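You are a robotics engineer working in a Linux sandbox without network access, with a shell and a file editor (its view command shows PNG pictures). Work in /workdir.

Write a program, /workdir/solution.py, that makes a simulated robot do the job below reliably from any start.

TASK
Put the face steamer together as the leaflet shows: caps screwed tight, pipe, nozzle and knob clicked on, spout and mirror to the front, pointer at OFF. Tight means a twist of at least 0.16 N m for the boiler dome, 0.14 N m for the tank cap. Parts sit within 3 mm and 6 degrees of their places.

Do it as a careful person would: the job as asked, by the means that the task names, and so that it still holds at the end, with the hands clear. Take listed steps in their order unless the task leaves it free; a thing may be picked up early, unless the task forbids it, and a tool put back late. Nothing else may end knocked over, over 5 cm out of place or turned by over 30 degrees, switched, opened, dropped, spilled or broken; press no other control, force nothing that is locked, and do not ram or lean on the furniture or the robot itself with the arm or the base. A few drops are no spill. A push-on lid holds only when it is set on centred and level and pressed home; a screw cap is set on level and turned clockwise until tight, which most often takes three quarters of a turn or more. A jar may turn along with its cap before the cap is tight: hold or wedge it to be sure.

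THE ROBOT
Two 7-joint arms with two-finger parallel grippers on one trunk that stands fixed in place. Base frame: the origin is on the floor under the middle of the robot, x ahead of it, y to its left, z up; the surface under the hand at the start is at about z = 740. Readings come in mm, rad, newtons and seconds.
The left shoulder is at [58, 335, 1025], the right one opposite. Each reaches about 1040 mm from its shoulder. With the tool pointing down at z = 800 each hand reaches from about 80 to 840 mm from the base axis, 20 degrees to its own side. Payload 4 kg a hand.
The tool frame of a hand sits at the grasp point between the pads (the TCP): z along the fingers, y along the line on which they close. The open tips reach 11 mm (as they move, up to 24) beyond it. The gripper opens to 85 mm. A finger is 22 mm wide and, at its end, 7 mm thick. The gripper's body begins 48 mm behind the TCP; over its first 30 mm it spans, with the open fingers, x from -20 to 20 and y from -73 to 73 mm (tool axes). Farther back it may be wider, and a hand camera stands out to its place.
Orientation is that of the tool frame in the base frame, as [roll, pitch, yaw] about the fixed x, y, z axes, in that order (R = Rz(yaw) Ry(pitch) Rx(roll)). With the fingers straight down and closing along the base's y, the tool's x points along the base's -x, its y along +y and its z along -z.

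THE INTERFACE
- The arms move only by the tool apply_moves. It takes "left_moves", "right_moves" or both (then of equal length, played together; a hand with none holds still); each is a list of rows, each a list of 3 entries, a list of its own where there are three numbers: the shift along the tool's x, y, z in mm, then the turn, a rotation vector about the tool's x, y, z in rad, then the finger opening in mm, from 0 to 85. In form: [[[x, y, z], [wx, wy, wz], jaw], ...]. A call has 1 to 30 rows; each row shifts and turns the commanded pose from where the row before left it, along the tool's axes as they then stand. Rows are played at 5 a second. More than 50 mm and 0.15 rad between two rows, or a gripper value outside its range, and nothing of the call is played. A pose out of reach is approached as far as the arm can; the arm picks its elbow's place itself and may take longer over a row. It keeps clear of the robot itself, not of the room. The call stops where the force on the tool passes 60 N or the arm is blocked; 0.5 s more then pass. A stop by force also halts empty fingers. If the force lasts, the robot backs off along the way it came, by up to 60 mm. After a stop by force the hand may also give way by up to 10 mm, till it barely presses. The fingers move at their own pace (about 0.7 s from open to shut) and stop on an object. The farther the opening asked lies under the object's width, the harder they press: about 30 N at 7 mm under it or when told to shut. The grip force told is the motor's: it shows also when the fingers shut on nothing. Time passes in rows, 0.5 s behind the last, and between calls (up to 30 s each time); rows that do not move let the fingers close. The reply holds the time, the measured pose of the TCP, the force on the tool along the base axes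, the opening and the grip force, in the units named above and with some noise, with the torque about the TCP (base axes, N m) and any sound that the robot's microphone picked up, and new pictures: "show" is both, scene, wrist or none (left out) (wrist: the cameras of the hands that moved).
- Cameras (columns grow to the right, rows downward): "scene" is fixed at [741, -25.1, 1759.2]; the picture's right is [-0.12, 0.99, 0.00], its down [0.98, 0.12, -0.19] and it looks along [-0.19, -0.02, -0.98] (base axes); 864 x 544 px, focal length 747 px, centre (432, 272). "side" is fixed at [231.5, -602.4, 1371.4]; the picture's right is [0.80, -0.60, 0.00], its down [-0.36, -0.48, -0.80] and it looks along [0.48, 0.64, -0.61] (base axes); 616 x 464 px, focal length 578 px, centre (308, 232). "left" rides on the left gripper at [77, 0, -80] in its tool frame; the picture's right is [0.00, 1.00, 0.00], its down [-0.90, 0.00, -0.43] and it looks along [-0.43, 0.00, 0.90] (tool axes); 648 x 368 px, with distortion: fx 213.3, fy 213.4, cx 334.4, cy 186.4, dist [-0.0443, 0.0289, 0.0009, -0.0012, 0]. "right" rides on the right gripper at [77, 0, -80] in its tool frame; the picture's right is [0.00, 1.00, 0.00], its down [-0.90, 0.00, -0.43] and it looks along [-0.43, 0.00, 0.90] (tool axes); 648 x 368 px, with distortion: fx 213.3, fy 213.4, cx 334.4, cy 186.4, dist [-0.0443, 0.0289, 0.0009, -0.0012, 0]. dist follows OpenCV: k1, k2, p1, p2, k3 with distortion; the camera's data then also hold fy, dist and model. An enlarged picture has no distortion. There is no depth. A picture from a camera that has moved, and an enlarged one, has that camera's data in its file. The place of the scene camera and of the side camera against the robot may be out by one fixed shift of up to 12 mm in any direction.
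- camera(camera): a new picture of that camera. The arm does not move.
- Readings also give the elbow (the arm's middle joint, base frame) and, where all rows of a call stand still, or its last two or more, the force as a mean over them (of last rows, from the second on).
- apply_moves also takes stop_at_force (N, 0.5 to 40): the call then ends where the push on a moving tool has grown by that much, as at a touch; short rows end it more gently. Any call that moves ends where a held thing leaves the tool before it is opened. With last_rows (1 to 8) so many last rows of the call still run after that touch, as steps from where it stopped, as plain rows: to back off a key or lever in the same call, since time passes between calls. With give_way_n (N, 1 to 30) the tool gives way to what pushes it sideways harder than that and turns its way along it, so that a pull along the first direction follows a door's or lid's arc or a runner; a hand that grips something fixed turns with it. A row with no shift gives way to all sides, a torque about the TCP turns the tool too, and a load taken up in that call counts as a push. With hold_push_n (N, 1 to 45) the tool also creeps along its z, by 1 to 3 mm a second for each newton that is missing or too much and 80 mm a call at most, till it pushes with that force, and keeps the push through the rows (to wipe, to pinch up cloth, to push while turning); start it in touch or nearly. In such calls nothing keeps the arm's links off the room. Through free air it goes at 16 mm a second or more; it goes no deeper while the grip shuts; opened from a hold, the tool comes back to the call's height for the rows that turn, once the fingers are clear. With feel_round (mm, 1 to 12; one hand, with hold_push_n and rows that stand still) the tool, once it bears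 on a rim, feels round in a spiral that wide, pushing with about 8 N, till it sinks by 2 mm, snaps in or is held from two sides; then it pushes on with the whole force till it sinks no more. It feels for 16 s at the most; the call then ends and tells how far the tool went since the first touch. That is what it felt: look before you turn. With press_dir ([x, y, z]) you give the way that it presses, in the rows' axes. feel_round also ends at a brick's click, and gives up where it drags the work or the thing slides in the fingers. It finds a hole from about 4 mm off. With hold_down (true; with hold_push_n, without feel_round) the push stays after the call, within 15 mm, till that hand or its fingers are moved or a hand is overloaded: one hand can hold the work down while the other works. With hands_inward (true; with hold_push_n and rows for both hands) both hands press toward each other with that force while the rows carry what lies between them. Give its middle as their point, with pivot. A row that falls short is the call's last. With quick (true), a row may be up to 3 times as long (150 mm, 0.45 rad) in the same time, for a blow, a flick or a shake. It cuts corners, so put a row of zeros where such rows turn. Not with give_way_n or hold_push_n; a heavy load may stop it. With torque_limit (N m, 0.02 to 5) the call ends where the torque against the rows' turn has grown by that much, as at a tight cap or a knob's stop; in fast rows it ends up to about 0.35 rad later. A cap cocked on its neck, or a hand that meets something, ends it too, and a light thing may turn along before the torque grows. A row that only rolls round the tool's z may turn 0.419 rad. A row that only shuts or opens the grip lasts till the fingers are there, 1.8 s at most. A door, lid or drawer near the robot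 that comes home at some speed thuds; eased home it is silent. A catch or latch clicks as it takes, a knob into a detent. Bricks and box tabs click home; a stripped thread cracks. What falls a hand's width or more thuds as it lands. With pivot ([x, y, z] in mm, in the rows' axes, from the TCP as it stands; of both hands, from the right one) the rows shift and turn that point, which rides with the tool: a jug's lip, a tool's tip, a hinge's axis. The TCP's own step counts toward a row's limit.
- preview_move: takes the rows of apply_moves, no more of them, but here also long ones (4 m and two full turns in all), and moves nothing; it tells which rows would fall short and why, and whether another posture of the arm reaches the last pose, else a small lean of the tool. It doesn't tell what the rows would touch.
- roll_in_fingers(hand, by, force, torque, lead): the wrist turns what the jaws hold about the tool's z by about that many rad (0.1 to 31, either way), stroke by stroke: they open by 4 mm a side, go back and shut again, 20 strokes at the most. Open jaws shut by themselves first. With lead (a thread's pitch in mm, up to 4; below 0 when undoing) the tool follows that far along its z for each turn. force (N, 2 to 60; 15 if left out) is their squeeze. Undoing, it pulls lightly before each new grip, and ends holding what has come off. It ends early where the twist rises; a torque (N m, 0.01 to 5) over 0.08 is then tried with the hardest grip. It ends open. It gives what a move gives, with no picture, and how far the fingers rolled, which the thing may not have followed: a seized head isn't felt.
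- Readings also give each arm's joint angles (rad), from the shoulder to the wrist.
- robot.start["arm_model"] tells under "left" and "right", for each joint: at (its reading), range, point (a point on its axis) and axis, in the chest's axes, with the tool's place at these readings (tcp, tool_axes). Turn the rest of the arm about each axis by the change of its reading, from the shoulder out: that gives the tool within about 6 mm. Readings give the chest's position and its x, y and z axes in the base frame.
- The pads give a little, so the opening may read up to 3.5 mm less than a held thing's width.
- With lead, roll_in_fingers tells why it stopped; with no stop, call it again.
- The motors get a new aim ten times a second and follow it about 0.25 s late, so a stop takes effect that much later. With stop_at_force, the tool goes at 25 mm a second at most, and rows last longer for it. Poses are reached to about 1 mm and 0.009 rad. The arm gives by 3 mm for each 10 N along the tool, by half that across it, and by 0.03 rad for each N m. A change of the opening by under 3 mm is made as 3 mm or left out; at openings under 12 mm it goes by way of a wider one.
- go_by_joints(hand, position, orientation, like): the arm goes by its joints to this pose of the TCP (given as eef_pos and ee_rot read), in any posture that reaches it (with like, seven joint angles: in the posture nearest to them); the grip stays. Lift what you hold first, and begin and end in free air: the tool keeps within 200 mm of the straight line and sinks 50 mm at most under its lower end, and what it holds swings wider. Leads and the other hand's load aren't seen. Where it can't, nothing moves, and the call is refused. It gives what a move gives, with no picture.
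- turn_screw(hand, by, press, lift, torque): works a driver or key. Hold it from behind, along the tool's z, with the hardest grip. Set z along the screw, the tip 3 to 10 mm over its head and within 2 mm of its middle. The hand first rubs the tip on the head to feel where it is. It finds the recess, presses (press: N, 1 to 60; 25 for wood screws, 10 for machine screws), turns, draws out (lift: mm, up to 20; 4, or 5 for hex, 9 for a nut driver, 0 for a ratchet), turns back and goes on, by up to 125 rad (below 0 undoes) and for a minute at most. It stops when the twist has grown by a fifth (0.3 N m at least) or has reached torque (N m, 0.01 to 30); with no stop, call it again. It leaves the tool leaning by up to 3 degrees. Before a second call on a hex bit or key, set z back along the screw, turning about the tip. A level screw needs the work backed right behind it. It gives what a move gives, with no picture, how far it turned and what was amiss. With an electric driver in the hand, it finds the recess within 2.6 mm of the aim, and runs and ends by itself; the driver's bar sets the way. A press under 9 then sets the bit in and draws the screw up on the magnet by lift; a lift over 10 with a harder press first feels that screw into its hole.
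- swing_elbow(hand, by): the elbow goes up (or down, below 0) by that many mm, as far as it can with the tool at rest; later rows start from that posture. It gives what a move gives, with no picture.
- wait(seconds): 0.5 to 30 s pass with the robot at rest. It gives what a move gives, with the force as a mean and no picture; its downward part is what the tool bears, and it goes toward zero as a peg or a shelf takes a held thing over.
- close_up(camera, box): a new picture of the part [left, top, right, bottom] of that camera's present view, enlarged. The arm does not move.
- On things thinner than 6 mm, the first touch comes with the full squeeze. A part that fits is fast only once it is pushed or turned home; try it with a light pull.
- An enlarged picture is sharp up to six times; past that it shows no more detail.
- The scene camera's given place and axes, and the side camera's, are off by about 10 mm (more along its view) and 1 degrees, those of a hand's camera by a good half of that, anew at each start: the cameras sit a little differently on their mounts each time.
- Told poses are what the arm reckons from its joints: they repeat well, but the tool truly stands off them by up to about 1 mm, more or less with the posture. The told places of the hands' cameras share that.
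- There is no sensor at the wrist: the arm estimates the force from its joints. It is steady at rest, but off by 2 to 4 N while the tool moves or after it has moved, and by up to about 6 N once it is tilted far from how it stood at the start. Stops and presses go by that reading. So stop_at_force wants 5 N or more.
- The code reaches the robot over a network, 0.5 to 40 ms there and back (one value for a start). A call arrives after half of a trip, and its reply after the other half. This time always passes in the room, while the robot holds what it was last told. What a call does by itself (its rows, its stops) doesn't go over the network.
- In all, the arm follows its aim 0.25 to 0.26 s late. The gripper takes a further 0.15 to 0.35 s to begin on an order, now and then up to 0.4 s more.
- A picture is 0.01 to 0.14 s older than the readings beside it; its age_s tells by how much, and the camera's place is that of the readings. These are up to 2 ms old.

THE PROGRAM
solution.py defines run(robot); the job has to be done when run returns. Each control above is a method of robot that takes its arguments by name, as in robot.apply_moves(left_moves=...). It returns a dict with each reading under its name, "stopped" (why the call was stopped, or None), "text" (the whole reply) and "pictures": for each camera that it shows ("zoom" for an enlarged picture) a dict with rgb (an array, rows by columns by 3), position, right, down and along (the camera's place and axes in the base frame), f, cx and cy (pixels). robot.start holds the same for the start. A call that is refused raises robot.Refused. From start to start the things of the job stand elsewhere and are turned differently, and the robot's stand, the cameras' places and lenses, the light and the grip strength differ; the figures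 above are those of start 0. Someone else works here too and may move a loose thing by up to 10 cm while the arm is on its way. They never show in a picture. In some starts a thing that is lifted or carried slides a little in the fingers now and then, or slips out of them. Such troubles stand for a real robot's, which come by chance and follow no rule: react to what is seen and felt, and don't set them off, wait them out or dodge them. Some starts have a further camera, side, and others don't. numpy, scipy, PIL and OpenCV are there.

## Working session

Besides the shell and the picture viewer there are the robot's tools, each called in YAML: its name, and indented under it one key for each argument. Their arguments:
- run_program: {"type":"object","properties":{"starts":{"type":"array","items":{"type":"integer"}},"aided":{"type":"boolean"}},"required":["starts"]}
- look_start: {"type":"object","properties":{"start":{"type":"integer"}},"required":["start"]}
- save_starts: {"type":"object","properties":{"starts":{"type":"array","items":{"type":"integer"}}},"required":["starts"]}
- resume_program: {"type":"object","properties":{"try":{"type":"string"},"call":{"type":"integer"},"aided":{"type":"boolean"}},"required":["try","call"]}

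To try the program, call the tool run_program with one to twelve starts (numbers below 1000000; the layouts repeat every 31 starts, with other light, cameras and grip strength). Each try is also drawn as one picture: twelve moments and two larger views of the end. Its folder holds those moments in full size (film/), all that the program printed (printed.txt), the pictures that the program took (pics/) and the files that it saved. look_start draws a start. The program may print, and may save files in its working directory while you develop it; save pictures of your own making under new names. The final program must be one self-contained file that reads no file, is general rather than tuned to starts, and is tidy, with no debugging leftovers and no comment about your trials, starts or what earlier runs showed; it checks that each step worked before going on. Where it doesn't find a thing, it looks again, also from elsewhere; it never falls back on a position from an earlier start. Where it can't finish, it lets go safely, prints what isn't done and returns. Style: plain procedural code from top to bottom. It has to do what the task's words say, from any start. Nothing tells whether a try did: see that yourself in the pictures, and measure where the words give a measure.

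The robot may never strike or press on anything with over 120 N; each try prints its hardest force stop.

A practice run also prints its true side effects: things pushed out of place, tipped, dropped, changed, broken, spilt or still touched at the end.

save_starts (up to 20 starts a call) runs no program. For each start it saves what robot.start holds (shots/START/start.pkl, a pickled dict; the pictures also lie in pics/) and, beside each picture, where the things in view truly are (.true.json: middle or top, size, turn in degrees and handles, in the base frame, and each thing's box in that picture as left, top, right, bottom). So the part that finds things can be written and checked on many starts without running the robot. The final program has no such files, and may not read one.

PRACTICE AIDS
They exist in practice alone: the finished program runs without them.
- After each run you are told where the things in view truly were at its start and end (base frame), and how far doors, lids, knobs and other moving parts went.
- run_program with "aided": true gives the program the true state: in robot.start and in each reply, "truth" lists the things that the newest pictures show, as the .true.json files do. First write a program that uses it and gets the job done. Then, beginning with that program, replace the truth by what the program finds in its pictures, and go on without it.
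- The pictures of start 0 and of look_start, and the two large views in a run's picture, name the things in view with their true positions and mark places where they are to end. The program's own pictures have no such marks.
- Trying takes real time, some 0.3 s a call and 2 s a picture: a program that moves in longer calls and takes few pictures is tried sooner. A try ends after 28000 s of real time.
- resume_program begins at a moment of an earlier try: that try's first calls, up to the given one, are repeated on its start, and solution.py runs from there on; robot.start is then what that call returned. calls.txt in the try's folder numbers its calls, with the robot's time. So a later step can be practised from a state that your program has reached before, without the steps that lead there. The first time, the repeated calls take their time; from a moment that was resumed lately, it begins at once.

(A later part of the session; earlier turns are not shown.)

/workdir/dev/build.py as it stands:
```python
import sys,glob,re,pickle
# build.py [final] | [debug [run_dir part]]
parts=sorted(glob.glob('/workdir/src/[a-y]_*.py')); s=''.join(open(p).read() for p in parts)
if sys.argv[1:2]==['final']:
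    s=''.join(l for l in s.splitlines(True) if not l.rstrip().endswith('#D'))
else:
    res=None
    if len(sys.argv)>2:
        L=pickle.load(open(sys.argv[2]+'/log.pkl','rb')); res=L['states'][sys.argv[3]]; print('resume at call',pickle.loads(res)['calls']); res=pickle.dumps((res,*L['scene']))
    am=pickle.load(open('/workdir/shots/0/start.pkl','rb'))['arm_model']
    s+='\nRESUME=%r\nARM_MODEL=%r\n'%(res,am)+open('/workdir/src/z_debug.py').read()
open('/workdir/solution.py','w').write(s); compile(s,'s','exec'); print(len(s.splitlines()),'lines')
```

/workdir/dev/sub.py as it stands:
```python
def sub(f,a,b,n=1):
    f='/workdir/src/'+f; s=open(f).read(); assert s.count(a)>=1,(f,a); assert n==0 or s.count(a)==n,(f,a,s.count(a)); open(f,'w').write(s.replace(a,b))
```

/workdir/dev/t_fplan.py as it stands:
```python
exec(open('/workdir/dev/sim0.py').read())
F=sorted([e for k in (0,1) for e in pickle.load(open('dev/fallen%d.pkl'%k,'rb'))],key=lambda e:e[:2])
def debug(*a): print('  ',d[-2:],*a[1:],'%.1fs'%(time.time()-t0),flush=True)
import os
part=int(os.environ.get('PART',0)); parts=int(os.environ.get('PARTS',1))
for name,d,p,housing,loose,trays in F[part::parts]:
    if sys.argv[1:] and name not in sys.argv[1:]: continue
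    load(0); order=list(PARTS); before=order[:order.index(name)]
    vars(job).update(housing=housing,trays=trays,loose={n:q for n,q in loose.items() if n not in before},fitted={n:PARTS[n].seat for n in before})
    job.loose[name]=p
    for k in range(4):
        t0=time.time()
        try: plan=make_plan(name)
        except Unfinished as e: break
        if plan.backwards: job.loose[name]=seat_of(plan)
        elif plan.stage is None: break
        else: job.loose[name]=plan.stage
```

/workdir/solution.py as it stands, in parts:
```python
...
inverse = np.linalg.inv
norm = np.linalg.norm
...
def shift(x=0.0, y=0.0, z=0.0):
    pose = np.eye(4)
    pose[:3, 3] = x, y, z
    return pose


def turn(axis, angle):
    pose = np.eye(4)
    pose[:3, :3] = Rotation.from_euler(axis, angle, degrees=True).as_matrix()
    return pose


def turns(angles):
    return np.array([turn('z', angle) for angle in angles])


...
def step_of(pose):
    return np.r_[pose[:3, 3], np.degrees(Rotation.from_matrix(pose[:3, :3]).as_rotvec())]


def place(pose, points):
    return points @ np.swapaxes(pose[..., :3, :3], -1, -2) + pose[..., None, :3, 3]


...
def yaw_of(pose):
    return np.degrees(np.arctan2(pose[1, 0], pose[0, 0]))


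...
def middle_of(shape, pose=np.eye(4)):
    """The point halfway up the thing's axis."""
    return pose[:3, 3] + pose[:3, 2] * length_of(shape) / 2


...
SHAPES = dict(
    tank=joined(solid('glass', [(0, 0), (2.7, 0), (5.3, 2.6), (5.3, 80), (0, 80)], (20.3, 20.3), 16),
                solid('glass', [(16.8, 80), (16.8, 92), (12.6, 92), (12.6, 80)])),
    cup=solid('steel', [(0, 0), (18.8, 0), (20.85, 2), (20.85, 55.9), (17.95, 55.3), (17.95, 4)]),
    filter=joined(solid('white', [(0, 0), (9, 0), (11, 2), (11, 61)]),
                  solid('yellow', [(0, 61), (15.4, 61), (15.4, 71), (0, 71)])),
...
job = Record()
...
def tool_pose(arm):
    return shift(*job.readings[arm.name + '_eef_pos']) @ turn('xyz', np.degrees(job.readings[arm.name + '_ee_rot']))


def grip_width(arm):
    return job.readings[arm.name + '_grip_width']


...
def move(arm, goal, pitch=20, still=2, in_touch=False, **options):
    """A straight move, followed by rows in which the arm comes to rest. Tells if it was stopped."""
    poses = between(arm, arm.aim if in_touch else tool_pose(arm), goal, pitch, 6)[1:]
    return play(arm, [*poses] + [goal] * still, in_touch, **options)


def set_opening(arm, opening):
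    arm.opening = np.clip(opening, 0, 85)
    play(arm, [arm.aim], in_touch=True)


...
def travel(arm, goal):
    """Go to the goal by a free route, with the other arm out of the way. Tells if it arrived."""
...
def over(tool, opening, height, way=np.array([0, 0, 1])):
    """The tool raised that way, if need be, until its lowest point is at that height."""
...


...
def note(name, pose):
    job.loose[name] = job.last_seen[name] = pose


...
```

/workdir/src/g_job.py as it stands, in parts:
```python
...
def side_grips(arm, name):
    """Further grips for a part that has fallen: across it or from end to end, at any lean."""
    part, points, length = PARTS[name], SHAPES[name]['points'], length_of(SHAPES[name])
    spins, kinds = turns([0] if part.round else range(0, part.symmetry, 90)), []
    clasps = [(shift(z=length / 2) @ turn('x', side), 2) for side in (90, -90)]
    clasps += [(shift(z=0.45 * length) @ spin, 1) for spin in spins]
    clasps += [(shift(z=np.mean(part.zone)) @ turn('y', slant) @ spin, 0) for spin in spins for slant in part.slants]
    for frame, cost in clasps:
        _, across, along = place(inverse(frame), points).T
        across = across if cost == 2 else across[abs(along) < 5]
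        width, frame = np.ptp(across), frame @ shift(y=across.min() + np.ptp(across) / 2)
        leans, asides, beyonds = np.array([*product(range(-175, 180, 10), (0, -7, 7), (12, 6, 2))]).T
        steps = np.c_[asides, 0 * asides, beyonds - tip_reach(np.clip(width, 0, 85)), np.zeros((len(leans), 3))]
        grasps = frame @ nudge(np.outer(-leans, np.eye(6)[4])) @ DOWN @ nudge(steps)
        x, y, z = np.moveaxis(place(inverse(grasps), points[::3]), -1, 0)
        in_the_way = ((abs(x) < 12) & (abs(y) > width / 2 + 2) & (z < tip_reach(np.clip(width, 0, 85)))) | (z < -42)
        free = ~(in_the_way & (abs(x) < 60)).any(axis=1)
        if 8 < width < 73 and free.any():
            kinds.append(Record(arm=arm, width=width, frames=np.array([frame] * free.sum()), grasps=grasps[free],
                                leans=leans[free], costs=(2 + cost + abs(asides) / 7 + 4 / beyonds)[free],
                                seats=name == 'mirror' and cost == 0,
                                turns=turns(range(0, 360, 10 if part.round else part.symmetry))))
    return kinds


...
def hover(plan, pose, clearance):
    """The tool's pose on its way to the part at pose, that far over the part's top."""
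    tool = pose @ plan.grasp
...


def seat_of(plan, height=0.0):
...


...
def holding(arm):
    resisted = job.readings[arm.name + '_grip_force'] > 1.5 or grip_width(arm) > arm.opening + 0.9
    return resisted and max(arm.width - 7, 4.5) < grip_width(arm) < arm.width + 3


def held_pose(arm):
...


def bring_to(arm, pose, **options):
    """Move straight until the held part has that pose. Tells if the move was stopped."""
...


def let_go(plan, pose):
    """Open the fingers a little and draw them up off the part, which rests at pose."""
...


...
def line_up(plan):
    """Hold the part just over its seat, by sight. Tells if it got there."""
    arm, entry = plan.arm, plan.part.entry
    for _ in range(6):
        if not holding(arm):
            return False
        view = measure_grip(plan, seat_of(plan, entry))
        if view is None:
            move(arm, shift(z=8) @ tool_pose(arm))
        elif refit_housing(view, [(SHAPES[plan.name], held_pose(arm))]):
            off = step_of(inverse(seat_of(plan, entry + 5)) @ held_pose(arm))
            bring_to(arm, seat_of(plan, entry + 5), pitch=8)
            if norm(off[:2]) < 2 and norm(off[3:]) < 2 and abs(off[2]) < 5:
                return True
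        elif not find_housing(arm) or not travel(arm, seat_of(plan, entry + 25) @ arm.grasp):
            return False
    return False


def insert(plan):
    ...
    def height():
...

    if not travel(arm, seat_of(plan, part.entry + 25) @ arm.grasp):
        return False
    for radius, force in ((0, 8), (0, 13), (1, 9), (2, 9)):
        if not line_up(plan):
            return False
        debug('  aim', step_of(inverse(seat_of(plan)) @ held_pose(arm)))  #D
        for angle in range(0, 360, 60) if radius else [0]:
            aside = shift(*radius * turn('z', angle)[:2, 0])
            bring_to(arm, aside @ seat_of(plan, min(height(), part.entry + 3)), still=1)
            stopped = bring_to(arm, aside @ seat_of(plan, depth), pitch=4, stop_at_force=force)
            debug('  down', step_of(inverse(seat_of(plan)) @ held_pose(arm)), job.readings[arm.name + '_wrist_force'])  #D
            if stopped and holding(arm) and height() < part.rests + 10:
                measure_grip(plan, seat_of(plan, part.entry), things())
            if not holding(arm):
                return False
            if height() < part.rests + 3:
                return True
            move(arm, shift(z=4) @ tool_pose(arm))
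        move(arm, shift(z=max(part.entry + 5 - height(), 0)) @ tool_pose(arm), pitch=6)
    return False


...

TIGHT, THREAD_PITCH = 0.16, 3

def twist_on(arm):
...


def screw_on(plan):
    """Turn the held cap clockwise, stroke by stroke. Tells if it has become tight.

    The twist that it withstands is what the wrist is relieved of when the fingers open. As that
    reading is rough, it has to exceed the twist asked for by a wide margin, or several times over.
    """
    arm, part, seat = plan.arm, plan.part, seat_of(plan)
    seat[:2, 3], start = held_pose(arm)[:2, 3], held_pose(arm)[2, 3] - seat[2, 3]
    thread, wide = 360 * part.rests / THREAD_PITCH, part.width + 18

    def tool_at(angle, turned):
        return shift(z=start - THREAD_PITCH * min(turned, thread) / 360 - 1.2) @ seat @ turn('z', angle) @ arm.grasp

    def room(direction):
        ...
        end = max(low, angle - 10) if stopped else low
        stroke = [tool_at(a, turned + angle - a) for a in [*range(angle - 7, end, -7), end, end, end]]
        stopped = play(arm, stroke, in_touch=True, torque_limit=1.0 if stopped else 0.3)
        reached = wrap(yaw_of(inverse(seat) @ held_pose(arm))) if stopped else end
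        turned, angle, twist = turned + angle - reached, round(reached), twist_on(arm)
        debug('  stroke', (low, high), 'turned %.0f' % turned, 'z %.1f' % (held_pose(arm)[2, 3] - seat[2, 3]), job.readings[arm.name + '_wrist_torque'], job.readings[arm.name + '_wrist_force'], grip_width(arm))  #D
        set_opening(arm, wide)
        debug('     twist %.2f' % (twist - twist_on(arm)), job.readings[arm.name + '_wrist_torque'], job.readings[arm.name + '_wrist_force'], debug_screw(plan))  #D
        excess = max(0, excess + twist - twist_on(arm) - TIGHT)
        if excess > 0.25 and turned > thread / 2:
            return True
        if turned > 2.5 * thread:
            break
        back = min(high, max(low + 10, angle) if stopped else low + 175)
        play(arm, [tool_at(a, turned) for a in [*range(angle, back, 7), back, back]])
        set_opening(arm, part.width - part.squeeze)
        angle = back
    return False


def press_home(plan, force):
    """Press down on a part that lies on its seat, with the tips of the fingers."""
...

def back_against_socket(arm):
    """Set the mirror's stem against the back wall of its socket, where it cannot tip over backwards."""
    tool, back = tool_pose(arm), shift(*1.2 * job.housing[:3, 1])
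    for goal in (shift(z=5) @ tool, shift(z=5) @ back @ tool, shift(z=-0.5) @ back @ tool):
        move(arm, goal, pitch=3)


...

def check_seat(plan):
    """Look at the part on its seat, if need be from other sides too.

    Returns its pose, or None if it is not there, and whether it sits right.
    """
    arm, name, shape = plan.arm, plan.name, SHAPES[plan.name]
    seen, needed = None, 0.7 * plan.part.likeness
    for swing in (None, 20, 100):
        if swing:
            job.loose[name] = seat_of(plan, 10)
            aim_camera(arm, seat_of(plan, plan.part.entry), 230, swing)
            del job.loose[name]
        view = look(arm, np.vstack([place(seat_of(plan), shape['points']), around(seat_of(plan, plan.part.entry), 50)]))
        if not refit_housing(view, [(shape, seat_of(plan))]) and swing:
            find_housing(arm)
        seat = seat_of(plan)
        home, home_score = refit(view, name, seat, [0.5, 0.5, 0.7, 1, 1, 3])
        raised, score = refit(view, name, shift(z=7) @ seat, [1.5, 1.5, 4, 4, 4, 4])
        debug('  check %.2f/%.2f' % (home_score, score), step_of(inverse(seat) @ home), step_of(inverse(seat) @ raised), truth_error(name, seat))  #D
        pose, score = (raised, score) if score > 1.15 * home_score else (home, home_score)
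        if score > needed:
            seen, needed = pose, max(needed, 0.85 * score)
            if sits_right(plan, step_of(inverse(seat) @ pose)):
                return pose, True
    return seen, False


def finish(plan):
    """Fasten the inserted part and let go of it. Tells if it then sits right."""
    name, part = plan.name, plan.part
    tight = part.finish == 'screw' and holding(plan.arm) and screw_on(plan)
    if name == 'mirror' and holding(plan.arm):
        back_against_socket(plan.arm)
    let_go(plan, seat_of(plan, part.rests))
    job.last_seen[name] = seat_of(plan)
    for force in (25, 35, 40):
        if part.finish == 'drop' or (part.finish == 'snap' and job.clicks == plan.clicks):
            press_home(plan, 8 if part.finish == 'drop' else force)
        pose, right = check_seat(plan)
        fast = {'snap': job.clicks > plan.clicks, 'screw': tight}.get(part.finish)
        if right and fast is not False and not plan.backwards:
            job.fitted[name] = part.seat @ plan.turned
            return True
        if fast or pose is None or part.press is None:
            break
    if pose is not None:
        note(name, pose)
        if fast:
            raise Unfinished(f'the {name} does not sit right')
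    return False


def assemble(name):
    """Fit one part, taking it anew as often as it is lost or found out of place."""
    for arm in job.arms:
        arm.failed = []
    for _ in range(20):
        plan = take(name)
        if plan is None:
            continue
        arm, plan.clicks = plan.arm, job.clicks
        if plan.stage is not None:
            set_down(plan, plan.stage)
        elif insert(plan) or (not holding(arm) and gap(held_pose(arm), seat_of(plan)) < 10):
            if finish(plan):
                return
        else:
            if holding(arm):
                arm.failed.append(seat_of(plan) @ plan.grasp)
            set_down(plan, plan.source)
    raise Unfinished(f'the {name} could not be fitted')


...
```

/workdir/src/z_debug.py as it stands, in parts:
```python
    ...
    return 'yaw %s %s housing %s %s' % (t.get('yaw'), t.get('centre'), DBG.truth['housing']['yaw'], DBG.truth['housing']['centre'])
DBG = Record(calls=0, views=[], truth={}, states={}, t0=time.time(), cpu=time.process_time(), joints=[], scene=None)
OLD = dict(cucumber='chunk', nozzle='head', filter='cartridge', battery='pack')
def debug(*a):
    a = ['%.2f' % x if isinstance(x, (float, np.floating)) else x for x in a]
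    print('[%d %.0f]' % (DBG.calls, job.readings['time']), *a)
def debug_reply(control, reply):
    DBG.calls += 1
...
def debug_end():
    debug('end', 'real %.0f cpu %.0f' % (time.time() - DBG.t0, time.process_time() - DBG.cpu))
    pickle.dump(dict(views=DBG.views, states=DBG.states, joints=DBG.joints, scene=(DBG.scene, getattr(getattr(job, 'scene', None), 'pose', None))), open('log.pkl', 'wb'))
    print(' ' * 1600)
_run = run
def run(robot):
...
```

```bash
cd /workdir && python3 - <<'EOF'
exec(open('dev/sub.py').read())
# ring by its wall
sub('g_job.py','''    spins, kinds = turns([0] if part.round else range(0, part.symmetry, 90)), []
''','''    spins, kinds = turns([0] if part.round else range(0, part.symmetry, 90)), []
    if part.offset:
        # A soft ring is taken by a stretch of its wall.
        points = points[arm.side * points[:, 1] > part.offset - 3]
''')
sub('g_job.py',"if 8 < width < 73 and free.any():","if 5 < width < 73 and free.any():")
sub('g_job.py',"max(arm.width - 7, 4.5) < grip_width(arm)","max(arm.width - 7, 0.5 * arm.width) < grip_width(arm)")
# tightness
sub('g_job.py','''        excess = max(0, excess + twist - twist_on(arm) - TIGHT)
        if excess > 0.25 and turned > thread / 2:
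            return True
''','''        if not stopped and turned > 0.95 * thread:
            excess = max(0, excess + twist - twist_on(arm) - TIGHT - TWIST_NOISE)
        if excess > 0.2:
            return True
''')
sub('g_job.py',"TIGHT, THREAD_PITCH = 0.16, 3","TIGHT, TWIST_NOISE, THREAD_PITCH = 0.16, 0.06, 3")
sub('g_job.py','''    reading is rough, it has to exceed the twist asked for by a wide margin, or several times over.
''','''    reading is rough, it counts only once the thread is used up, and it has to exceed the twist
    asked for by a wide margin, or several times over.
''')
# insertion
sub('g_job.py',"seat_of(plan, entry + 5)","seat_of(plan, entry + 9)",2)
sub('g_job.py','''            bring_to(arm, aside @ seat_of(plan, min(height(), part.entry + 3)), still=1)
''','''            # Two short steps down take up the play in the joints before the part touches.
            for above in (6, 3):
                bring_to(arm, aside @ seat_of(plan, part.entry + above), still=0)
''')
sub('g_job.py','''            if height() < part.rests + 3:
                return True
            move(arm, shift(z=4) @ tool_pose(arm))
        move(arm, shift(z=max(part.entry + 5 - height(), 0)) @ tool_pose(arm), pitch=6)
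''','''            if height() < part.rests + 2.2:
                return True
            move(arm, shift(z=max(part.entry + 9 - height(), 3)) @ tool_pose(arm), pitch=6, still=0)
''')
s=open('src/g_job.py').read()
a=s.index('def back_against_socket'); b=s.index('def check_seat')
s=s[:a]+'''def back_against_socket(plan):
    """Set the mirror's stem against the back wall of its socket, so that it leans as little as it can."""
    back = shift(*1.2 * job.housing[:3, 1])
    for goal in (seat_of(plan, 5), back @ seat_of(plan, 5), back @ seat_of(plan, 2), back @ seat_of(plan, -0.7)):
        bring_to(plan.arm, goal, pitch=3, still=0)


def straighten(plan, pose):
    """Take hold of a part that is on its seat but turned or leaning, and bring it true."""
    arm = plan.arm
    arm.opening = plan.width + 12
    if travel(arm, hover(plan, pose, 14)):
        if grip(plan, pose) and plan.name == 'mirror':
            back_against_socket(plan)
        elif holding(arm):
            bring_to(arm, pose @ turn('z', yaw_of(inverse(pose) @ seat_of(plan))), torque_limit=0.3)
        let_go(plan, pose)


def sits_right(plan, pose):
    seat, shape, slack = seat_of(plan), SHAPES[plan.name], 1.3 if plan.name == 'cucumber' else 1
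    off = step_of(inverse(seat) @ pose)
    sideways = max(norm(off[:2]), norm((middle_of(shape, pose) - middle_of(shape, seat))[:2]))
    return sideways < 2.5 * slack and abs(off[2]) < 2.8 * slack and norm(off[3:5]) < 4.5 * slack and abs(off[5]) < 3.5


'''+s[b:]
a=s.index('def finish'); b=s.index('def assemble')
s=s[:a]+'''def finish(plan):
    """Fasten the inserted part, let go of it and see that it sits right. Tells if it can be left so."""
    name, part = plan.name, plan.part
    screwed = part.finish == 'screw' and holding(plan.arm)
    tight = screwed and screw_on(plan)
    if name == 'mirror' and holding(plan.arm):
        back_against_socket(plan)
    let_go(plan, seat_of(plan, part.rests))
    job.last_seen[name] = seat_of(plan)
    for force in (25, 32, 40, 40):
        if part.finish == 'drop' or (part.finish == 'snap' and job.clicks == plan.clicks):
            press_home(plan, 8 if part.finish == 'drop' else force)
        pose, right = check_seat(plan)
        fast = tight or (screwed and right) or (part.finish == 'snap' and job.clicks > plan.clicks)
        done = right and (fast or part.finish in ('set', 'drop'))
        if done or pose is None or not (part.press or name == 'mirror'):
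            break
        if fast or name == 'mirror':
            straighten(plan, pose)
    if (done or fast) and not plan.backwards:
        job.fitted[name] = part.seat @ plan.turned
        print(f'The {name} is', 'in place.' if done and tight == screwed else 'on, but may not sit right or tight.')
    elif pose is not None:
        note(name, pose)
    return name in job.fitted


'''+s[b:]
s=s.replace("if sits_right(plan, step_of(inverse(seat) @ pose)):","if sits_right(plan, pose):")
s=s.replace("            assemble(name)\n            print(f'The {name} is in place.')\n","            assemble(name)\n")
open('src/g_job.py','w').write(s)
sub('z_debug.py',"    print('[%d %.0f]' % (DBG.calls, job.readings['time']), *a)\n","    _print('[%d %.0f]' % (DBG.calls, job.readings['time']), *a, file=DBG.out, flush=True)\n_print = print\ndef print(*a):\n    debug(*a); t = ' '.join(map(str, a))\n    if 'in place' not in t: _print(t[-600:])\n")
sub('z_debug.py',"DBG = Record(calls=0,","DBG = Record(out=open('dbg.txt', 'w'), calls=0,")
sub('z_debug.py',"    print(' ' * 1600)\n","")
s=open('dev/build.py').read()
s=s.replace("parts=sorted","extra=''\nif '-x' in sys.argv: i=sys.argv.index('-x'); extra=open(sys.argv[i+1]).read(); del sys.argv[i:i+2]\nparts=sorted").replace(".read()\nopen('/workdir/solution.py'",".read()+extra\nopen('/workdir/solution.py'")
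open('dev/build.py','w').write(s)
EOF
cat > dev/x_drops.py <<'EOF'

# ---- test harness: each part is let slip once, 0.8-3 s after lift-off; a failure skips what depends on it
import random
X = Record(rng=random.Random(round(time.time() * 1000) % 100000), left={}, timer=None, res=[], only=None, rate=1.0)
_call, _assemble, _grip = call, assemble, grip
def grip(plan, pose):
    ok = _grip(plan, pose)
    X.timer = X.rng.uniform(0.8, 3) if ok and X.left.get(plan.name) else None
    return ok
def call(control, **kw):
    arm = next((a for a in job.arms if a.held), None) if control == 'apply_moves' else None
    rows = arm and kw.get(arm.name + '_moves')
    if rows and X.timer is not None:
        k = max(int(X.timer / 0.2), 0)
        if k < len(rows):
            X.timer = None; X.left[arm.held] -= 1
            rows = rows[:k + 3]
            for r in rows[max(k - 2, 0):]: r[2] = float(min(arm.width + 8, 85))
            _call(control, **{arm.name + '_moves': rows})
            debug('   ! DROPPED', arm.held, held_pose(arm)[:3, 3])
            reply = dict(_call(control, **{arm.name + '_moves': [[[0, 0, 0], [0, 0, 0], float(arm.opening)]]}))
            reply['stopped'] = 'left the tool'
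            return reply
        X.timer -= 0.2 * len(rows) + 0.5
    return _call(control, **kw)
NEEDS = dict(ring=['cup'], basket=['cup'], cucumber=['basket'], filter=['tank'], cap=['tank'], pipe=['dome'], nozzle=['pipe'])
def assemble(name):
    if X.only and name not in X.only or any(n not in job.fitted for n in NEEDS.get(name, [])): return
    X.left[name] = int(X.rng.random() < X.rate); t = job.readings['time']; dropped = X.left[name]
    try: _assemble(name); X.res.append('%s%s %.0f' % (name, '*' * dropped, job.readings['time'] - t))
    except Unfinished as e:
        X.res.append('%s FAIL' % name); debug('FAILED', e)
        for a in job.arms:
            if a.held: set_opening(a, 85); a.held = None
_debug_end = debug_end
def debug_end():
    _print(', '.join(X.res)); _debug_end()
EOF
cat dev/build.py; export OMP_NUM_THREADS=1; python3 dev/t_fplan.py ring | cut -c1-150
```

```text
import sys,glob,re,pickle
# build.py [final] | [debug [run_dir part]]
extra=''
if '-x' in sys.argv: i=sys.argv.index('-x'); extra=open(sys.argv[i+1]).read(); del sys.argv[i:i+2]
parts=sorted(glob.glob('/workdir/src/[a-y]_*.py')); s=''.join(open(p).read() for p in parts)
if sys.argv[1:2]==['final']:
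    s=''.join(l for l in s.splitlines(True) if not l.rstrip().endswith('#D'))
else:
    res=None
    if len(sys.argv)>2:
        L=pickle.load(open(sys.argv[2]+'/log.pkl','rb')); res=L['states'][sys.argv[3]]; print('resume at call',pickle.loads(res)['calls']); res=pickle.dumps((res,*L['scene']))
    am=pickle.load(open('/workdir/shots/0/start.pkl','rb'))['arm_model']
    s+='\nRESUME=%r\nARM_MODEL=%r\n'%(res,am)+open('/workdir/src/z_debug.py').read()+extra
open('/workdir/solution.py','w').write(s); compile(s,'s','exec'); print(len(s.splitlines()),'lines')
   37 ring left cost 12.9 w 5.3 lean -55 tilt 60->0 tool -5/7->55/0 wind 119->27 bend 77->88 staged  7.5s
   37 ring left cost 0.5 w 6.4 lean 0 tilt 0->0 tool 0/0->0/0 wind 36->47 bend 34->62   0.1s
   38 ring left cost 13.9 w 5.3 lean -55 tilt 57->0 tool -2/-7->55/0 wind 163->29 bend 68->83 staged  7.7s
   38 ring left cost 0.4 w 6.4 lean 0 tilt 0->0 tool 0/0->0/0 wind 45->62 bend 36->74   0.0s
```

```bash
cd /workdir && python3 dev/build.py debug -x dev/x_drops.py
```

```text
1733 lines
```

run_program:
  starts: [93,94,95,96,97,98,99,100]
  aided: true

```text
start 93: the program ran to its end; ended at 3596 s after 1356 calls; force stops 0; side effects: none; picture: runs/018_start93/film.png
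truly, at the start (base frame, mm): steamer housing middle [642.0, 15.0, 772.0], turned -91.0 degrees; boiler cup middle [521.0, 212.0, 772.0], turned -88.0 degrees; sealing ring middle [711.0, 345.0, 755.0], turned -88.0 degrees; herb basket middle [716.0, 220.0, 759.0], turned -88.0 degrees; cucumber chunk middle [668.0, 278.0, 764.0], turned -88.0 degrees; water tank middle [520.0, -301.0, 790.0], turned -91.0 degrees; filter cartridge middle [622.0, -183.0, 779.0], turned -91.0 degrees; battery pack middle [620.0, -303.0, 772.0], turned -91.0 degrees; scent vial middle [571.0, -242.0, 768.0], turned -91.0 degrees; stem mirror middle [716.0, -309.0, 821.0], turned -91.0 degrees; boiler dome middle [521.0, 337.0, 783.0], turned -88.0 degrees; steam pipe middle [616.0, 211.0, 771.0], turned -88.0 degrees; nozzle head middle [618.0, 347.0, 769.0], turned -123.0 degrees; tank cap middle [522.0, -181.0, 758.0], turned -91.0 degrees; timer knob middle [717.0, -179.0, 753.0], turned -41.0 degrees; blue boiler tray middle [619.0, 276.0, 746.0], turned -88.0 degrees
truly, at the end (base frame, mm): steamer housing middle [642.0, 15.0, 772.0], turned -91.0 degrees; boiler cup middle [658.0, 67.0, 794.0], turned -94.0 degrees; sealing ring middle [659.0, 68.0, 808.0], turned -121.0 degrees; herb basket middle [658.0, 66.0, 817.0], turned -127.0 degrees; cucumber chunk middle [658.0, 67.0, 826.0], turned -99.0 degrees; water tank middle [411.0, -264.0, 766.0], turned -103.0 degrees; filter cartridge middle [621.0, -183.0, 779.0], turned -91.0 degrees; battery pack middle [595.0, -43.0, 794.0], turned -91.0 degrees; scent vial middle [570.0, -242.0, 768.0], turned -91.0 degrees; stem mirror middle [701.0, 12.0, 849.0], turned -90.0 degrees; boiler dome middle [540.0, 304.0, 774.0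], turned 18.0 degrees; steam pipe middle [616.0, 211.0, 771.0], turned -88.0 degrees; nozzle head middle [618.0, 347.0, 769.0], turned -123.0 degrees; tank cap middle [519.0, -184.0, 758.0], turned -91.0 degrees; timer knob middle [593.0, 74.0, 801.0], turned -92.0 degrees; blue boiler tray middle [619.0, 276.0, 746.0], turned -88.0 degrees
cup* 273, tank FAIL, ring* 129, basket* 75, cucumber* 89, dome FAIL, knob* 114, vial FAIL, battery* 180, mirror* 272

start 94: the program ran to its end; ended at 2425 s after 995 calls; force stops 0; side effects: none; picture: runs/018_start94/film.png
truly, at the start (base frame, mm): steamer housing middle [644.0, 99.0, 772.0], turned -103.0 degrees; boiler cup middle [524.0, 302.0, 772.0], turned -92.0 degrees; sealing ring middle [723.0, 422.0, 755.0], turned -92.0 degrees; herb basket middle [719.0, 297.0, 759.0], turned -92.0 degrees; cucumber chunk middle [676.0, 358.0, 764.0], turned -92.0 degrees; water tank middle [519.0, -233.0, 790.0], turned -91.0 degrees; filter cartridge middle [621.0, -115.0, 779.0], turned -91.0 degrees; battery pack middle [619.0, -235.0, 772.0], turned -91.0 degrees; scent vial middle [570.0, -174.0, 768.0], turned -91.0 degrees; stem mirror middle [716.0, -241.0, 821.0], turned -91.0 degrees; boiler dome middle [533.0, 427.0, 783.0], turned -92.0 degrees; steam pipe middle [619.0, 294.0, 771.0], turned -92.0 degrees; nozzle head middle [630.0, 430.0, 769.0], turned -127.0 degrees; tank cap middle [521.0, -113.0, 758.0], turned -91.0 degrees; timer knob middle [716.0, -111.0, 753.0], turned -41.0 degrees; blue tank tray middle [615.0, -175.0, 752.0], turned -91.0 degrees
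truly, at the end (base frame, mm): steamer housing middle [644.0, 99.0, 772.0], turned -103.0 degrees; boiler cup middle [670.0, 147.0, 794.0], turned 159.0 degrees; sealing ring middle [670.0, 146.0, 808.0], turned -110.0 degrees; herb basket middle [670.0, 146.0, 817.0], turned -103.0 degrees; cucumber chunk middle [670.0, 148.0, 826.0], turned -99.0 degrees; water tank middle [561.0, -245.0, 770.0], turned -76.0 degrees; filter cartridge middle [621.0, -117.0, 779.0], turned -91.0 degrees; battery pack middle [586.0, 51.0, 794.0], turned -103.0 degrees; scent vial middle [600.0, 110.0, 796.0], turned -92.0 degrees; stem mirror middle [773.0, -190.0, 752.0], turned -24.0 degrees; boiler dome middle [670.0, 146.0, 832.0], turned 78.0 degrees; steam pipe middle [670.0, 146.0, 882.0], turned 32.0 degrees; nozzle head middle [661.0, 149.0, 921.0], turned -103.0 degrees; tank cap middle [521.0, -115.0, 758.0], turned -91.0 degrees; timer knob middle [608.0, 167.0, 801.0], turned -101.0 degrees; towel middle [622.0, -488.0, 761.0], its own corners [[533.0, -457.0, 743.0], [656.0, -532.0, 743.0], [766.0, -508.0, 743.0], [540.0, -420.0, 743.0]], 26% lying open
cup* 94, tank FAIL, ring* 123, basket* 100, cucumber* 73, dome* 187, knob* 109, vial* 312, battery* 134, pipe* 176, nozzle* 109, mirror FAIL

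start 95: the program ran to its end; ended at 3211 s after 1318 calls; force stops 0; side effects: none; picture: runs/018_start95/film.png
truly, at the start (base frame, mm): steamer housing middle [593.0, 50.0, 772.0], turned -92.0 degrees; boiler cup middle [515.0, 267.0, 772.0], turned -92.0 degrees; sealing ring middle [715.0, 383.0, 755.0], turned -92.0 degrees; herb basket middle [710.0, 259.0, 759.0], turned -92.0 degrees; cucumber chunk middle [667.0, 320.0, 764.0], turned -92.0 degrees; water tank middle [511.0, -258.0, 790.0], turned -90.0 degrees; filter cartridge middle [611.0, -138.0, 779.0], turned -90.0 degrees; battery pack middle [611.0, -258.0, 772.0], turned -90.0 degrees; scent vial middle [561.0, -198.0, 768.0], turned -90.0 degrees; stem mirror middle [708.0, -262.0, 821.0], turned -90.0 degrees; boiler dome middle [525.0, 392.0, 783.0], turned -92.0 degrees; steam pipe middle [610.0, 258.0, 771.0], turned -92.0 degrees; nozzle head middle [622.0, 393.0, 769.0], turned -127.0 degrees; tank cap middle [511.0, -138.0, 758.0], turned -90.0 degrees; timer knob middle [706.0, -132.0, 753.0], turned -40.0 degrees; blue boiler tray middle [617.0, 323.0, 746.0], turned -92.0 degrees
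truly, at the end (base frame, mm): steamer housing middle [593.0, 50.0, 772.0], turned -92.0 degrees; boiler cup middle [610.0, 101.0, 794.0], turned -116.0 degrees; sealing ring middle [610.0, 101.0, 808.0], turned -85.0 degrees; herb basket middle [610.0, 101.0, 817.0], turned -109.0 degrees; cucumber chunk middle [610.0, 102.0, 826.0], turned -119.0 degrees; water tank middle [439.0, -209.0, 773.0], turned -110.0 degrees; filter cartridge middle [611.0, -138.0, 779.0], turned -90.0 degrees; battery pack middle [545.0, -8.0, 794.0], turned -92.0 degrees; scent vial middle [561.0, -198.0, 768.0], turned -90.0 degrees; stem mirror middle [655.0, 45.0, 849.0], turned -92.0 degrees; boiler dome middle [610.0, 101.0, 832.0], turned 77.0 degrees; steam pipe middle [610.0, 101.0, 882.0], turned -157.0 degrees; nozzle head middle [601.0, 101.0, 921.0], turned -93.0 degrees; tank cap middle [511.0, -139.0, 758.0], turned -90.0 degrees; timer knob middle [545.0, 110.0, 801.0], turned -93.0 degrees; blue boiler tray middle [624.0, 324.0, 746.0], turned -91.0 degrees
cup* 95, tank FAIL, ring* 207, basket* 79, cucumber* 71, dome* 149, knob* 87, vial FAIL, battery* 140, pipe* 140, nozzle* 79, mirror* 336

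start 96: the program ran to its end; ended at 2387 s after 980 calls; force stops 0; side effects: none; picture: runs/018_start96/film.png
truly, at the start (base frame, mm): steamer housing middle [680.0, 0.0, 772.0], turned -76.0 degrees; boiler cup middle [562.0, 215.0, 772.0], turned -89.0 degrees; sealing ring middle [754.0, 345.0, 755.0], turned -89.0 degrees; herb basket middle [757.0, 220.0, 759.0], turned -89.0 degrees; cucumber chunk middle [710.0, 279.0, 764.0], turned -89.0 degrees; water tank middle [555.0, -328.0, 790.0], turned -97.0 degrees; filter cartridge middle [670.0, -222.0, 779.0], turned -97.0 degrees; battery pack middle [655.0, -341.0, 772.0], turned -97.0 degrees; scent vial middle [613.0, -275.0, 768.0], turned -97.0 degrees; stem mirror middle [750.0, -358.0, 821.0], turned -97.0 degrees; boiler dome middle [564.0, 340.0, 783.0], turned -89.0 degrees; steam pipe middle [657.0, 213.0, 771.0], turned -89.0 degrees; nozzle head middle [661.0, 348.0, 769.0], turned -124.0 degrees; tank cap middle [571.0, -209.0, 758.0], turned -97.0 degrees; timer knob middle [765.0, -229.0, 753.0], turned -47.0 degrees; blue boiler tray middle [661.0, 278.0, 746.0], turned -89.0 degrees
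truly, at the end (base frame, mm): steamer housing middle [678.0, 0.0, 772.0], turned -80.0 degrees; boiler cup middle [683.0, 53.0, 794.0], turned -96.0 degrees; sealing ring middle [684.0, 54.0, 808.0], turned -123.0 degrees; herb basket middle [683.0, 53.0, 817.0], turned -95.0 degrees; cucumber chunk middle [684.0, 53.0, 826.0], turned -118.0 degrees; water tank middle [541.0, -317.0, 790.0], turned -92.0 degrees; filter cartridge middle [670.0, -222.0, 779.0], turned -98.0 degrees; battery pack middle [644.0, -68.0, 794.0], turned -79.0 degrees; scent vial middle [633.0, -9.0, 796.0], turned -71.0 degrees; stem mirror middle [758.0, -198.0, 761.0], turned -94.0 degrees; boiler dome middle [683.0, 54.0, 832.0], turned 81.0 degrees; steam pipe middle [683.0, 54.0, 882.0], turned -94.0 degrees; nozzle head middle [674.0, 52.0, 921.0], turned -79.0 degrees; tank cap middle [571.0, -209.0, 758.0], turned -98.0 degrees; timer knob middle [618.0, 48.0, 801.0], turned -80.0 degrees; blue tank tray middle [657.0, -281.0, 752.0], turned -98.0 degrees
cup* 119, tank FAIL, ring* 122, basket* 73, cucumber* 90, dome* 186, knob* 112, vial* 153, battery* 357, pipe* 108, nozzle* 99, mirror FAIL

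start 97: the program ran to its end; ended at 2884 s after 1122 calls; force stops 0; side effects: none; picture: runs/018_start97/film.png
truly, at the start (base frame, mm): steamer housing middle [645.0, -48.0, 772.0], turned -81.0 degrees; boiler cup middle [568.0, 150.0, 772.0], turned -91.0 degrees; sealing ring middle [765.0, 272.0, 755.0], turned -91.0 degrees; herb basket middle [763.0, 147.0, 759.0], turned -91.0 degrees; cucumber chunk middle [719.0, 208.0, 764.0], turned -91.0 degrees; water tank middle [569.0, -386.0, 790.0], turned -92.0 degrees; filter cartridge middle [672.0, -269.0, 779.0], turned -92.0 degrees; battery pack middle [669.0, -389.0, 772.0], turned -92.0 degrees; scent vial middle [620.0, -328.0, 768.0], turned -92.0 degrees; stem mirror middle [765.0, -397.0, 821.0], turned -92.0 degrees; boiler dome middle [575.0, 275.0, 783.0], turned -91.0 degrees; steam pipe middle [663.0, 144.0, 771.0], turned -91.0 degrees; nozzle head middle [672.0, 279.0, 769.0], turned -126.0 degrees; tank cap middle [572.0, -266.0, 758.0], turned -92.0 degrees; timer knob middle [767.0, -267.0, 753.0], turned -42.0 degrees; blue tank tray middle [665.0, -329.0, 752.0], turned -92.0 degrees
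truly, at the end (base frame, mm): steamer housing middle [646.0, -47.0, 772.0], turned -82.0 degrees; boiler cup middle [653.0, 6.0, 794.0], turned -26.0 degrees; sealing ring middle [687.0, 186.0, 766.0], turned -100.0 degrees; herb basket middle [653.0, 6.0, 817.0], turned -103.0 degrees; cucumber chunk middle [686.0, 184.0, 756.0], turned -56.0 degrees; water tank middle [675.0, -99.0, 818.0], turned 7.0 degrees; filter cartridge middle [674.0, -99.0, 839.0], turned -86.0 degrees; battery pack middle [609.0, -113.0, 794.0], turned -82.0 degrees; scent vial middle [601.0, -54.0, 796.0], turned -10.0 degrees; stem mirror middle [797.0, -410.0, 759.0], turned -38.0 degrees; boiler dome middle [654.0, 6.0, 832.0], turned 89.0 degrees; steam pipe middle [654.0, 6.0, 882.0], turned -138.0 degrees; nozzle head middle [644.0, 5.0, 920.0], turned -83.0 degrees; tank cap middle [675.0, -99.0, 866.0], turned 74.0 degrees; timer knob middle [589.0, 3.0, 801.0], turned -82.0 degrees; blue tank tray middle [666.0, -332.0, 752.0], turned -92.0 degrees
cup* 100, tank* 162, filter* 139, ring FAIL, basket* 122, cucumber FAIL, dome* 146, cap* 164, knob* 120, vial* 141, battery* 124, pipe* 111, nozzle* 113, mirror FAIL

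start 98: the program ran to its end; ended at 2330 s after 991 calls; force stops 0; side effects: none; picture: runs/018_start98/film.png
truly, at the start (base frame, mm): steamer housing middle [647.0, 48.0, 772.0], turned -82.0 degrees; boiler cup middle [567.0, 250.0, 772.0], turned -90.0 degrees; sealing ring middle [762.0, 375.0, 755.0], turned -90.0 degrees; herb basket middle [762.0, 250.0, 759.0], turned -90.0 degrees; cucumber chunk middle [717.0, 310.0, 764.0], turned -90.0 degrees; water tank middle [569.0, -282.0, 790.0], turned -97.0 degrees; filter cartridge middle [683.0, -174.0, 779.0], turned -97.0 degrees; battery pack middle [669.0, -294.0, 772.0], turned -97.0 degrees; scent vial middle [626.0, -228.0, 768.0], turned -97.0 degrees; stem mirror middle [764.0, -310.0, 821.0], turned -97.0 degrees; boiler dome middle [572.0, 375.0, 783.0], turned -90.0 degrees; steam pipe middle [662.0, 245.0, 771.0], turned -90.0 degrees; nozzle head middle [669.0, 381.0, 769.0], turned -125.0 degrees; tank cap middle [583.0, -163.0, 758.0], turned -97.0 degrees; timer knob middle [778.0, -181.0, 753.0], turned -47.0 degrees; blue tank tray middle [671.0, -233.0, 752.0], turned -97.0 degrees
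truly, at the end (base frame, mm): steamer housing middle [642.0, 49.0, 772.0], turned -86.0 degrees; boiler cup middle [654.0, 102.0, 794.0], turned -114.0 degrees; sealing ring middle [653.0, 102.0, 808.0], turned -108.0 degrees; herb basket middle [654.0, 101.0, 817.0], turned -112.0 degrees; cucumber chunk middle [654.0, 101.0, 826.0], turned -122.0 degrees; water tank middle [668.0, -4.0, 818.0], turned -87.0 degrees; filter cartridge middle [668.0, -5.0, 839.0], turned -121.0 degrees; battery pack middle [601.0, -14.0, 794.0], turned -86.0 degrees; scent vial middle [597.0, 46.0, 796.0], turned -100.0 degrees; stem mirror middle [883.0, -365.0, 745.0], turned 100.0 degrees; boiler dome middle [654.0, 102.0, 832.0], turned 90.0 degrees; steam pipe middle [654.0, 102.0, 882.0], turned -99.0 degrees; nozzle head middle [644.0, 101.0, 921.0], turned -86.0 degrees; tank cap middle [668.0, -4.0, 866.0], turned 120.0 degrees; timer knob middle [588.0, 104.0, 801.0], turned -87.0 degrees; blue boiler tray middle [667.0, 310.0, 746.0], turned -90.0 degrees
cup* 104, tank* 147, filter* 176, ring* 220, basket* 115, cucumber* 149, dome* 140, cap* 145, knob* 125, vial* 526, battery* 148, pipe* 116, nozzle* 81, mirror FAIL

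start 99: the program ran to its end; ended at 3381 s after 1300 calls; force stops 0; side effects: none; picture: runs/018_start99/film.png
truly, at the start (base frame, mm): steamer housing middle [590.0, -12.0, 772.0], turned -90.0 degrees; boiler cup middle [525.0, 193.0, 772.0], turned -93.0 degrees; sealing ring middle [726.0, 308.0, 755.0], turned -93.0 degrees; herb basket middle [720.0, 184.0, 759.0], turned -93.0 degrees; cucumber chunk middle [678.0, 246.0, 764.0], turned -93.0 degrees; water tank middle [526.0, -343.0, 790.0], turned -84.0 degrees; filter cartridge middle [614.0, -214.0, 779.0], turned -84.0 degrees; battery pack middle [626.0, -333.0, 772.0], turned -84.0 degrees; scent vial middle [570.0, -278.0, 768.0], turned -84.0 degrees; stem mirror middle [723.0, -328.0, 821.0], turned -84.0 degrees; boiler dome middle [536.0, 318.0, 783.0], turned -93.0 degrees; steam pipe middle [620.0, 184.0, 771.0], turned -93.0 degrees; nozzle head middle [633.0, 319.0, 769.0], turned -128.0 degrees; tank cap middle [514.0, -224.0, 758.0], turned -84.0 degrees; timer knob middle [708.0, -199.0, 753.0], turned -34.0 degrees; blue boiler tray middle [628.0, 248.0, 746.0], turned -93.0 degrees
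truly, at the end (base frame, mm): steamer housing middle [589.0, -13.0, 772.0], turned -91.0 degrees; boiler cup middle [525.0, 193.0, 772.0], turned -94.0 degrees; sealing ring middle [726.0, 308.0, 755.0], turned -93.0 degrees; herb basket middle [720.0, 184.0, 759.0], turned -93.0 degrees; cucumber chunk middle [678.0, 246.0, 764.0], turned -93.0 degrees; water tank middle [611.0, -68.0, 818.0], turned -1.0 degrees; filter cartridge middle [610.0, -67.0, 839.0], turned 128.0 degrees; battery pack middle [543.0, -72.0, 794.0], turned -91.0 degrees; scent vial middle [543.0, -12.0, 796.0], turned -29.0 degrees; stem mirror middle [647.0, -16.0, 849.0], turned -90.0 degrees; boiler dome middle [536.0, 316.0, 783.0], turned -90.0 degrees; steam pipe middle [620.0, 184.0, 771.0], turned -93.0 degrees; nozzle head middle [633.0, 319.0, 769.0], turned -128.0 degrees; tank cap middle [611.0, -68.0, 866.0], turned 143.0 degrees; timer knob middle [540.0, 46.0, 801.0], turned -90.0 degrees; blue tank tray middle [614.0, -270.0, 752.0], turned -83.0 degrees
cup FAIL, tank* 124, filter* 192, dome FAIL, cap* 195, knob* 217, vial* 141, battery* 175, mirror* 359

start 100: the program ran to its end; ended at 2079 s after 818 calls; force stops 0; side effects: none; picture: runs/018_start100/film.png
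truly, at the start (base frame, mm): steamer housing middle [663.0, 1.0, 772.0], turned -102.0 degrees; boiler cup middle [570.0, 203.0, 772.0], turned -86.0 degrees; sealing ring middle [755.0, 342.0, 755.0], turned -86.0 degrees; herb basket middle [764.0, 217.0, 759.0], turned -86.0 degrees; cucumber chunk middle [715.0, 274.0, 764.0], turned -86.0 degrees; water tank middle [539.0, -325.0, 790.0], turned -101.0 degrees; filter cartridge middle [661.0, -227.0, 779.0], turned -101.0 degrees; battery pack middle [637.0, -345.0, 772.0], turned -101.0 degrees; scent vial middle [600.0, -276.0, 768.0], turned -101.0 degrees; stem mirror middle [731.0, -369.0, 821.0], turned -101.0 degrees; boiler dome middle [566.0, 328.0, 783.0], turned -86.0 degrees; steam pipe middle [665.0, 205.0, 771.0], turned -86.0 degrees; nozzle head middle [662.0, 341.0, 769.0], turned -121.0 degrees; tank cap middle [563.0, -208.0, 758.0], turned -101.0 degrees; timer knob middle [755.0, -241.0, 753.0], turned -51.0 degrees; blue tank tray middle [644.0, -285.0, 752.0], turned -101.0 degrees
truly, at the end (base frame, mm): steamer housing middle [663.0, 2.0, 772.0], turned -105.0 degrees; boiler cup middle [691.0, 48.0, 794.0], turned -161.0 degrees; sealing ring middle [691.0, 49.0, 808.0], turned -102.0 degrees; herb basket middle [691.0, 48.0, 817.0], turned -87.0 degrees; cucumber chunk middle [691.0, 48.0, 826.0], turned -100.0 degrees; water tank middle [542.0, -344.0, 790.0], turned -87.0 degrees; filter cartridge middle [661.0, -228.0, 779.0], turned -101.0 degrees; battery pack middle [604.0, -45.0, 794.0], turned -105.0 degrees; scent vial middle [619.0, 14.0, 796.0], turned -99.0 degrees; stem mirror middle [792.0, -447.0, 745.0], turned 105.0 degrees; boiler dome middle [691.0,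 48.0, 832.0], turned 57.0 degrees; steam pipe middle [691.0, 48.0, 882.0], turned -22.0 degrees; nozzle head middle [682.0, 51.0, 920.0], turned -105.0 degrees; tank cap middle [563.0, -208.0, 758.0], turned -101.0 degrees; timer knob middle [630.0, 71.0, 801.0], turned -105.0 degrees; blue tank tray middle [644.0, -286.0, 752.0], turned -101.0 degrees
cup* 83, tank FAIL, ring* 161, basket* 101, cucumber* 73, dome* 160, knob* 145, vial* 112, battery* 90, pipe* 142, nozzle* 84, mirror FAIL
```

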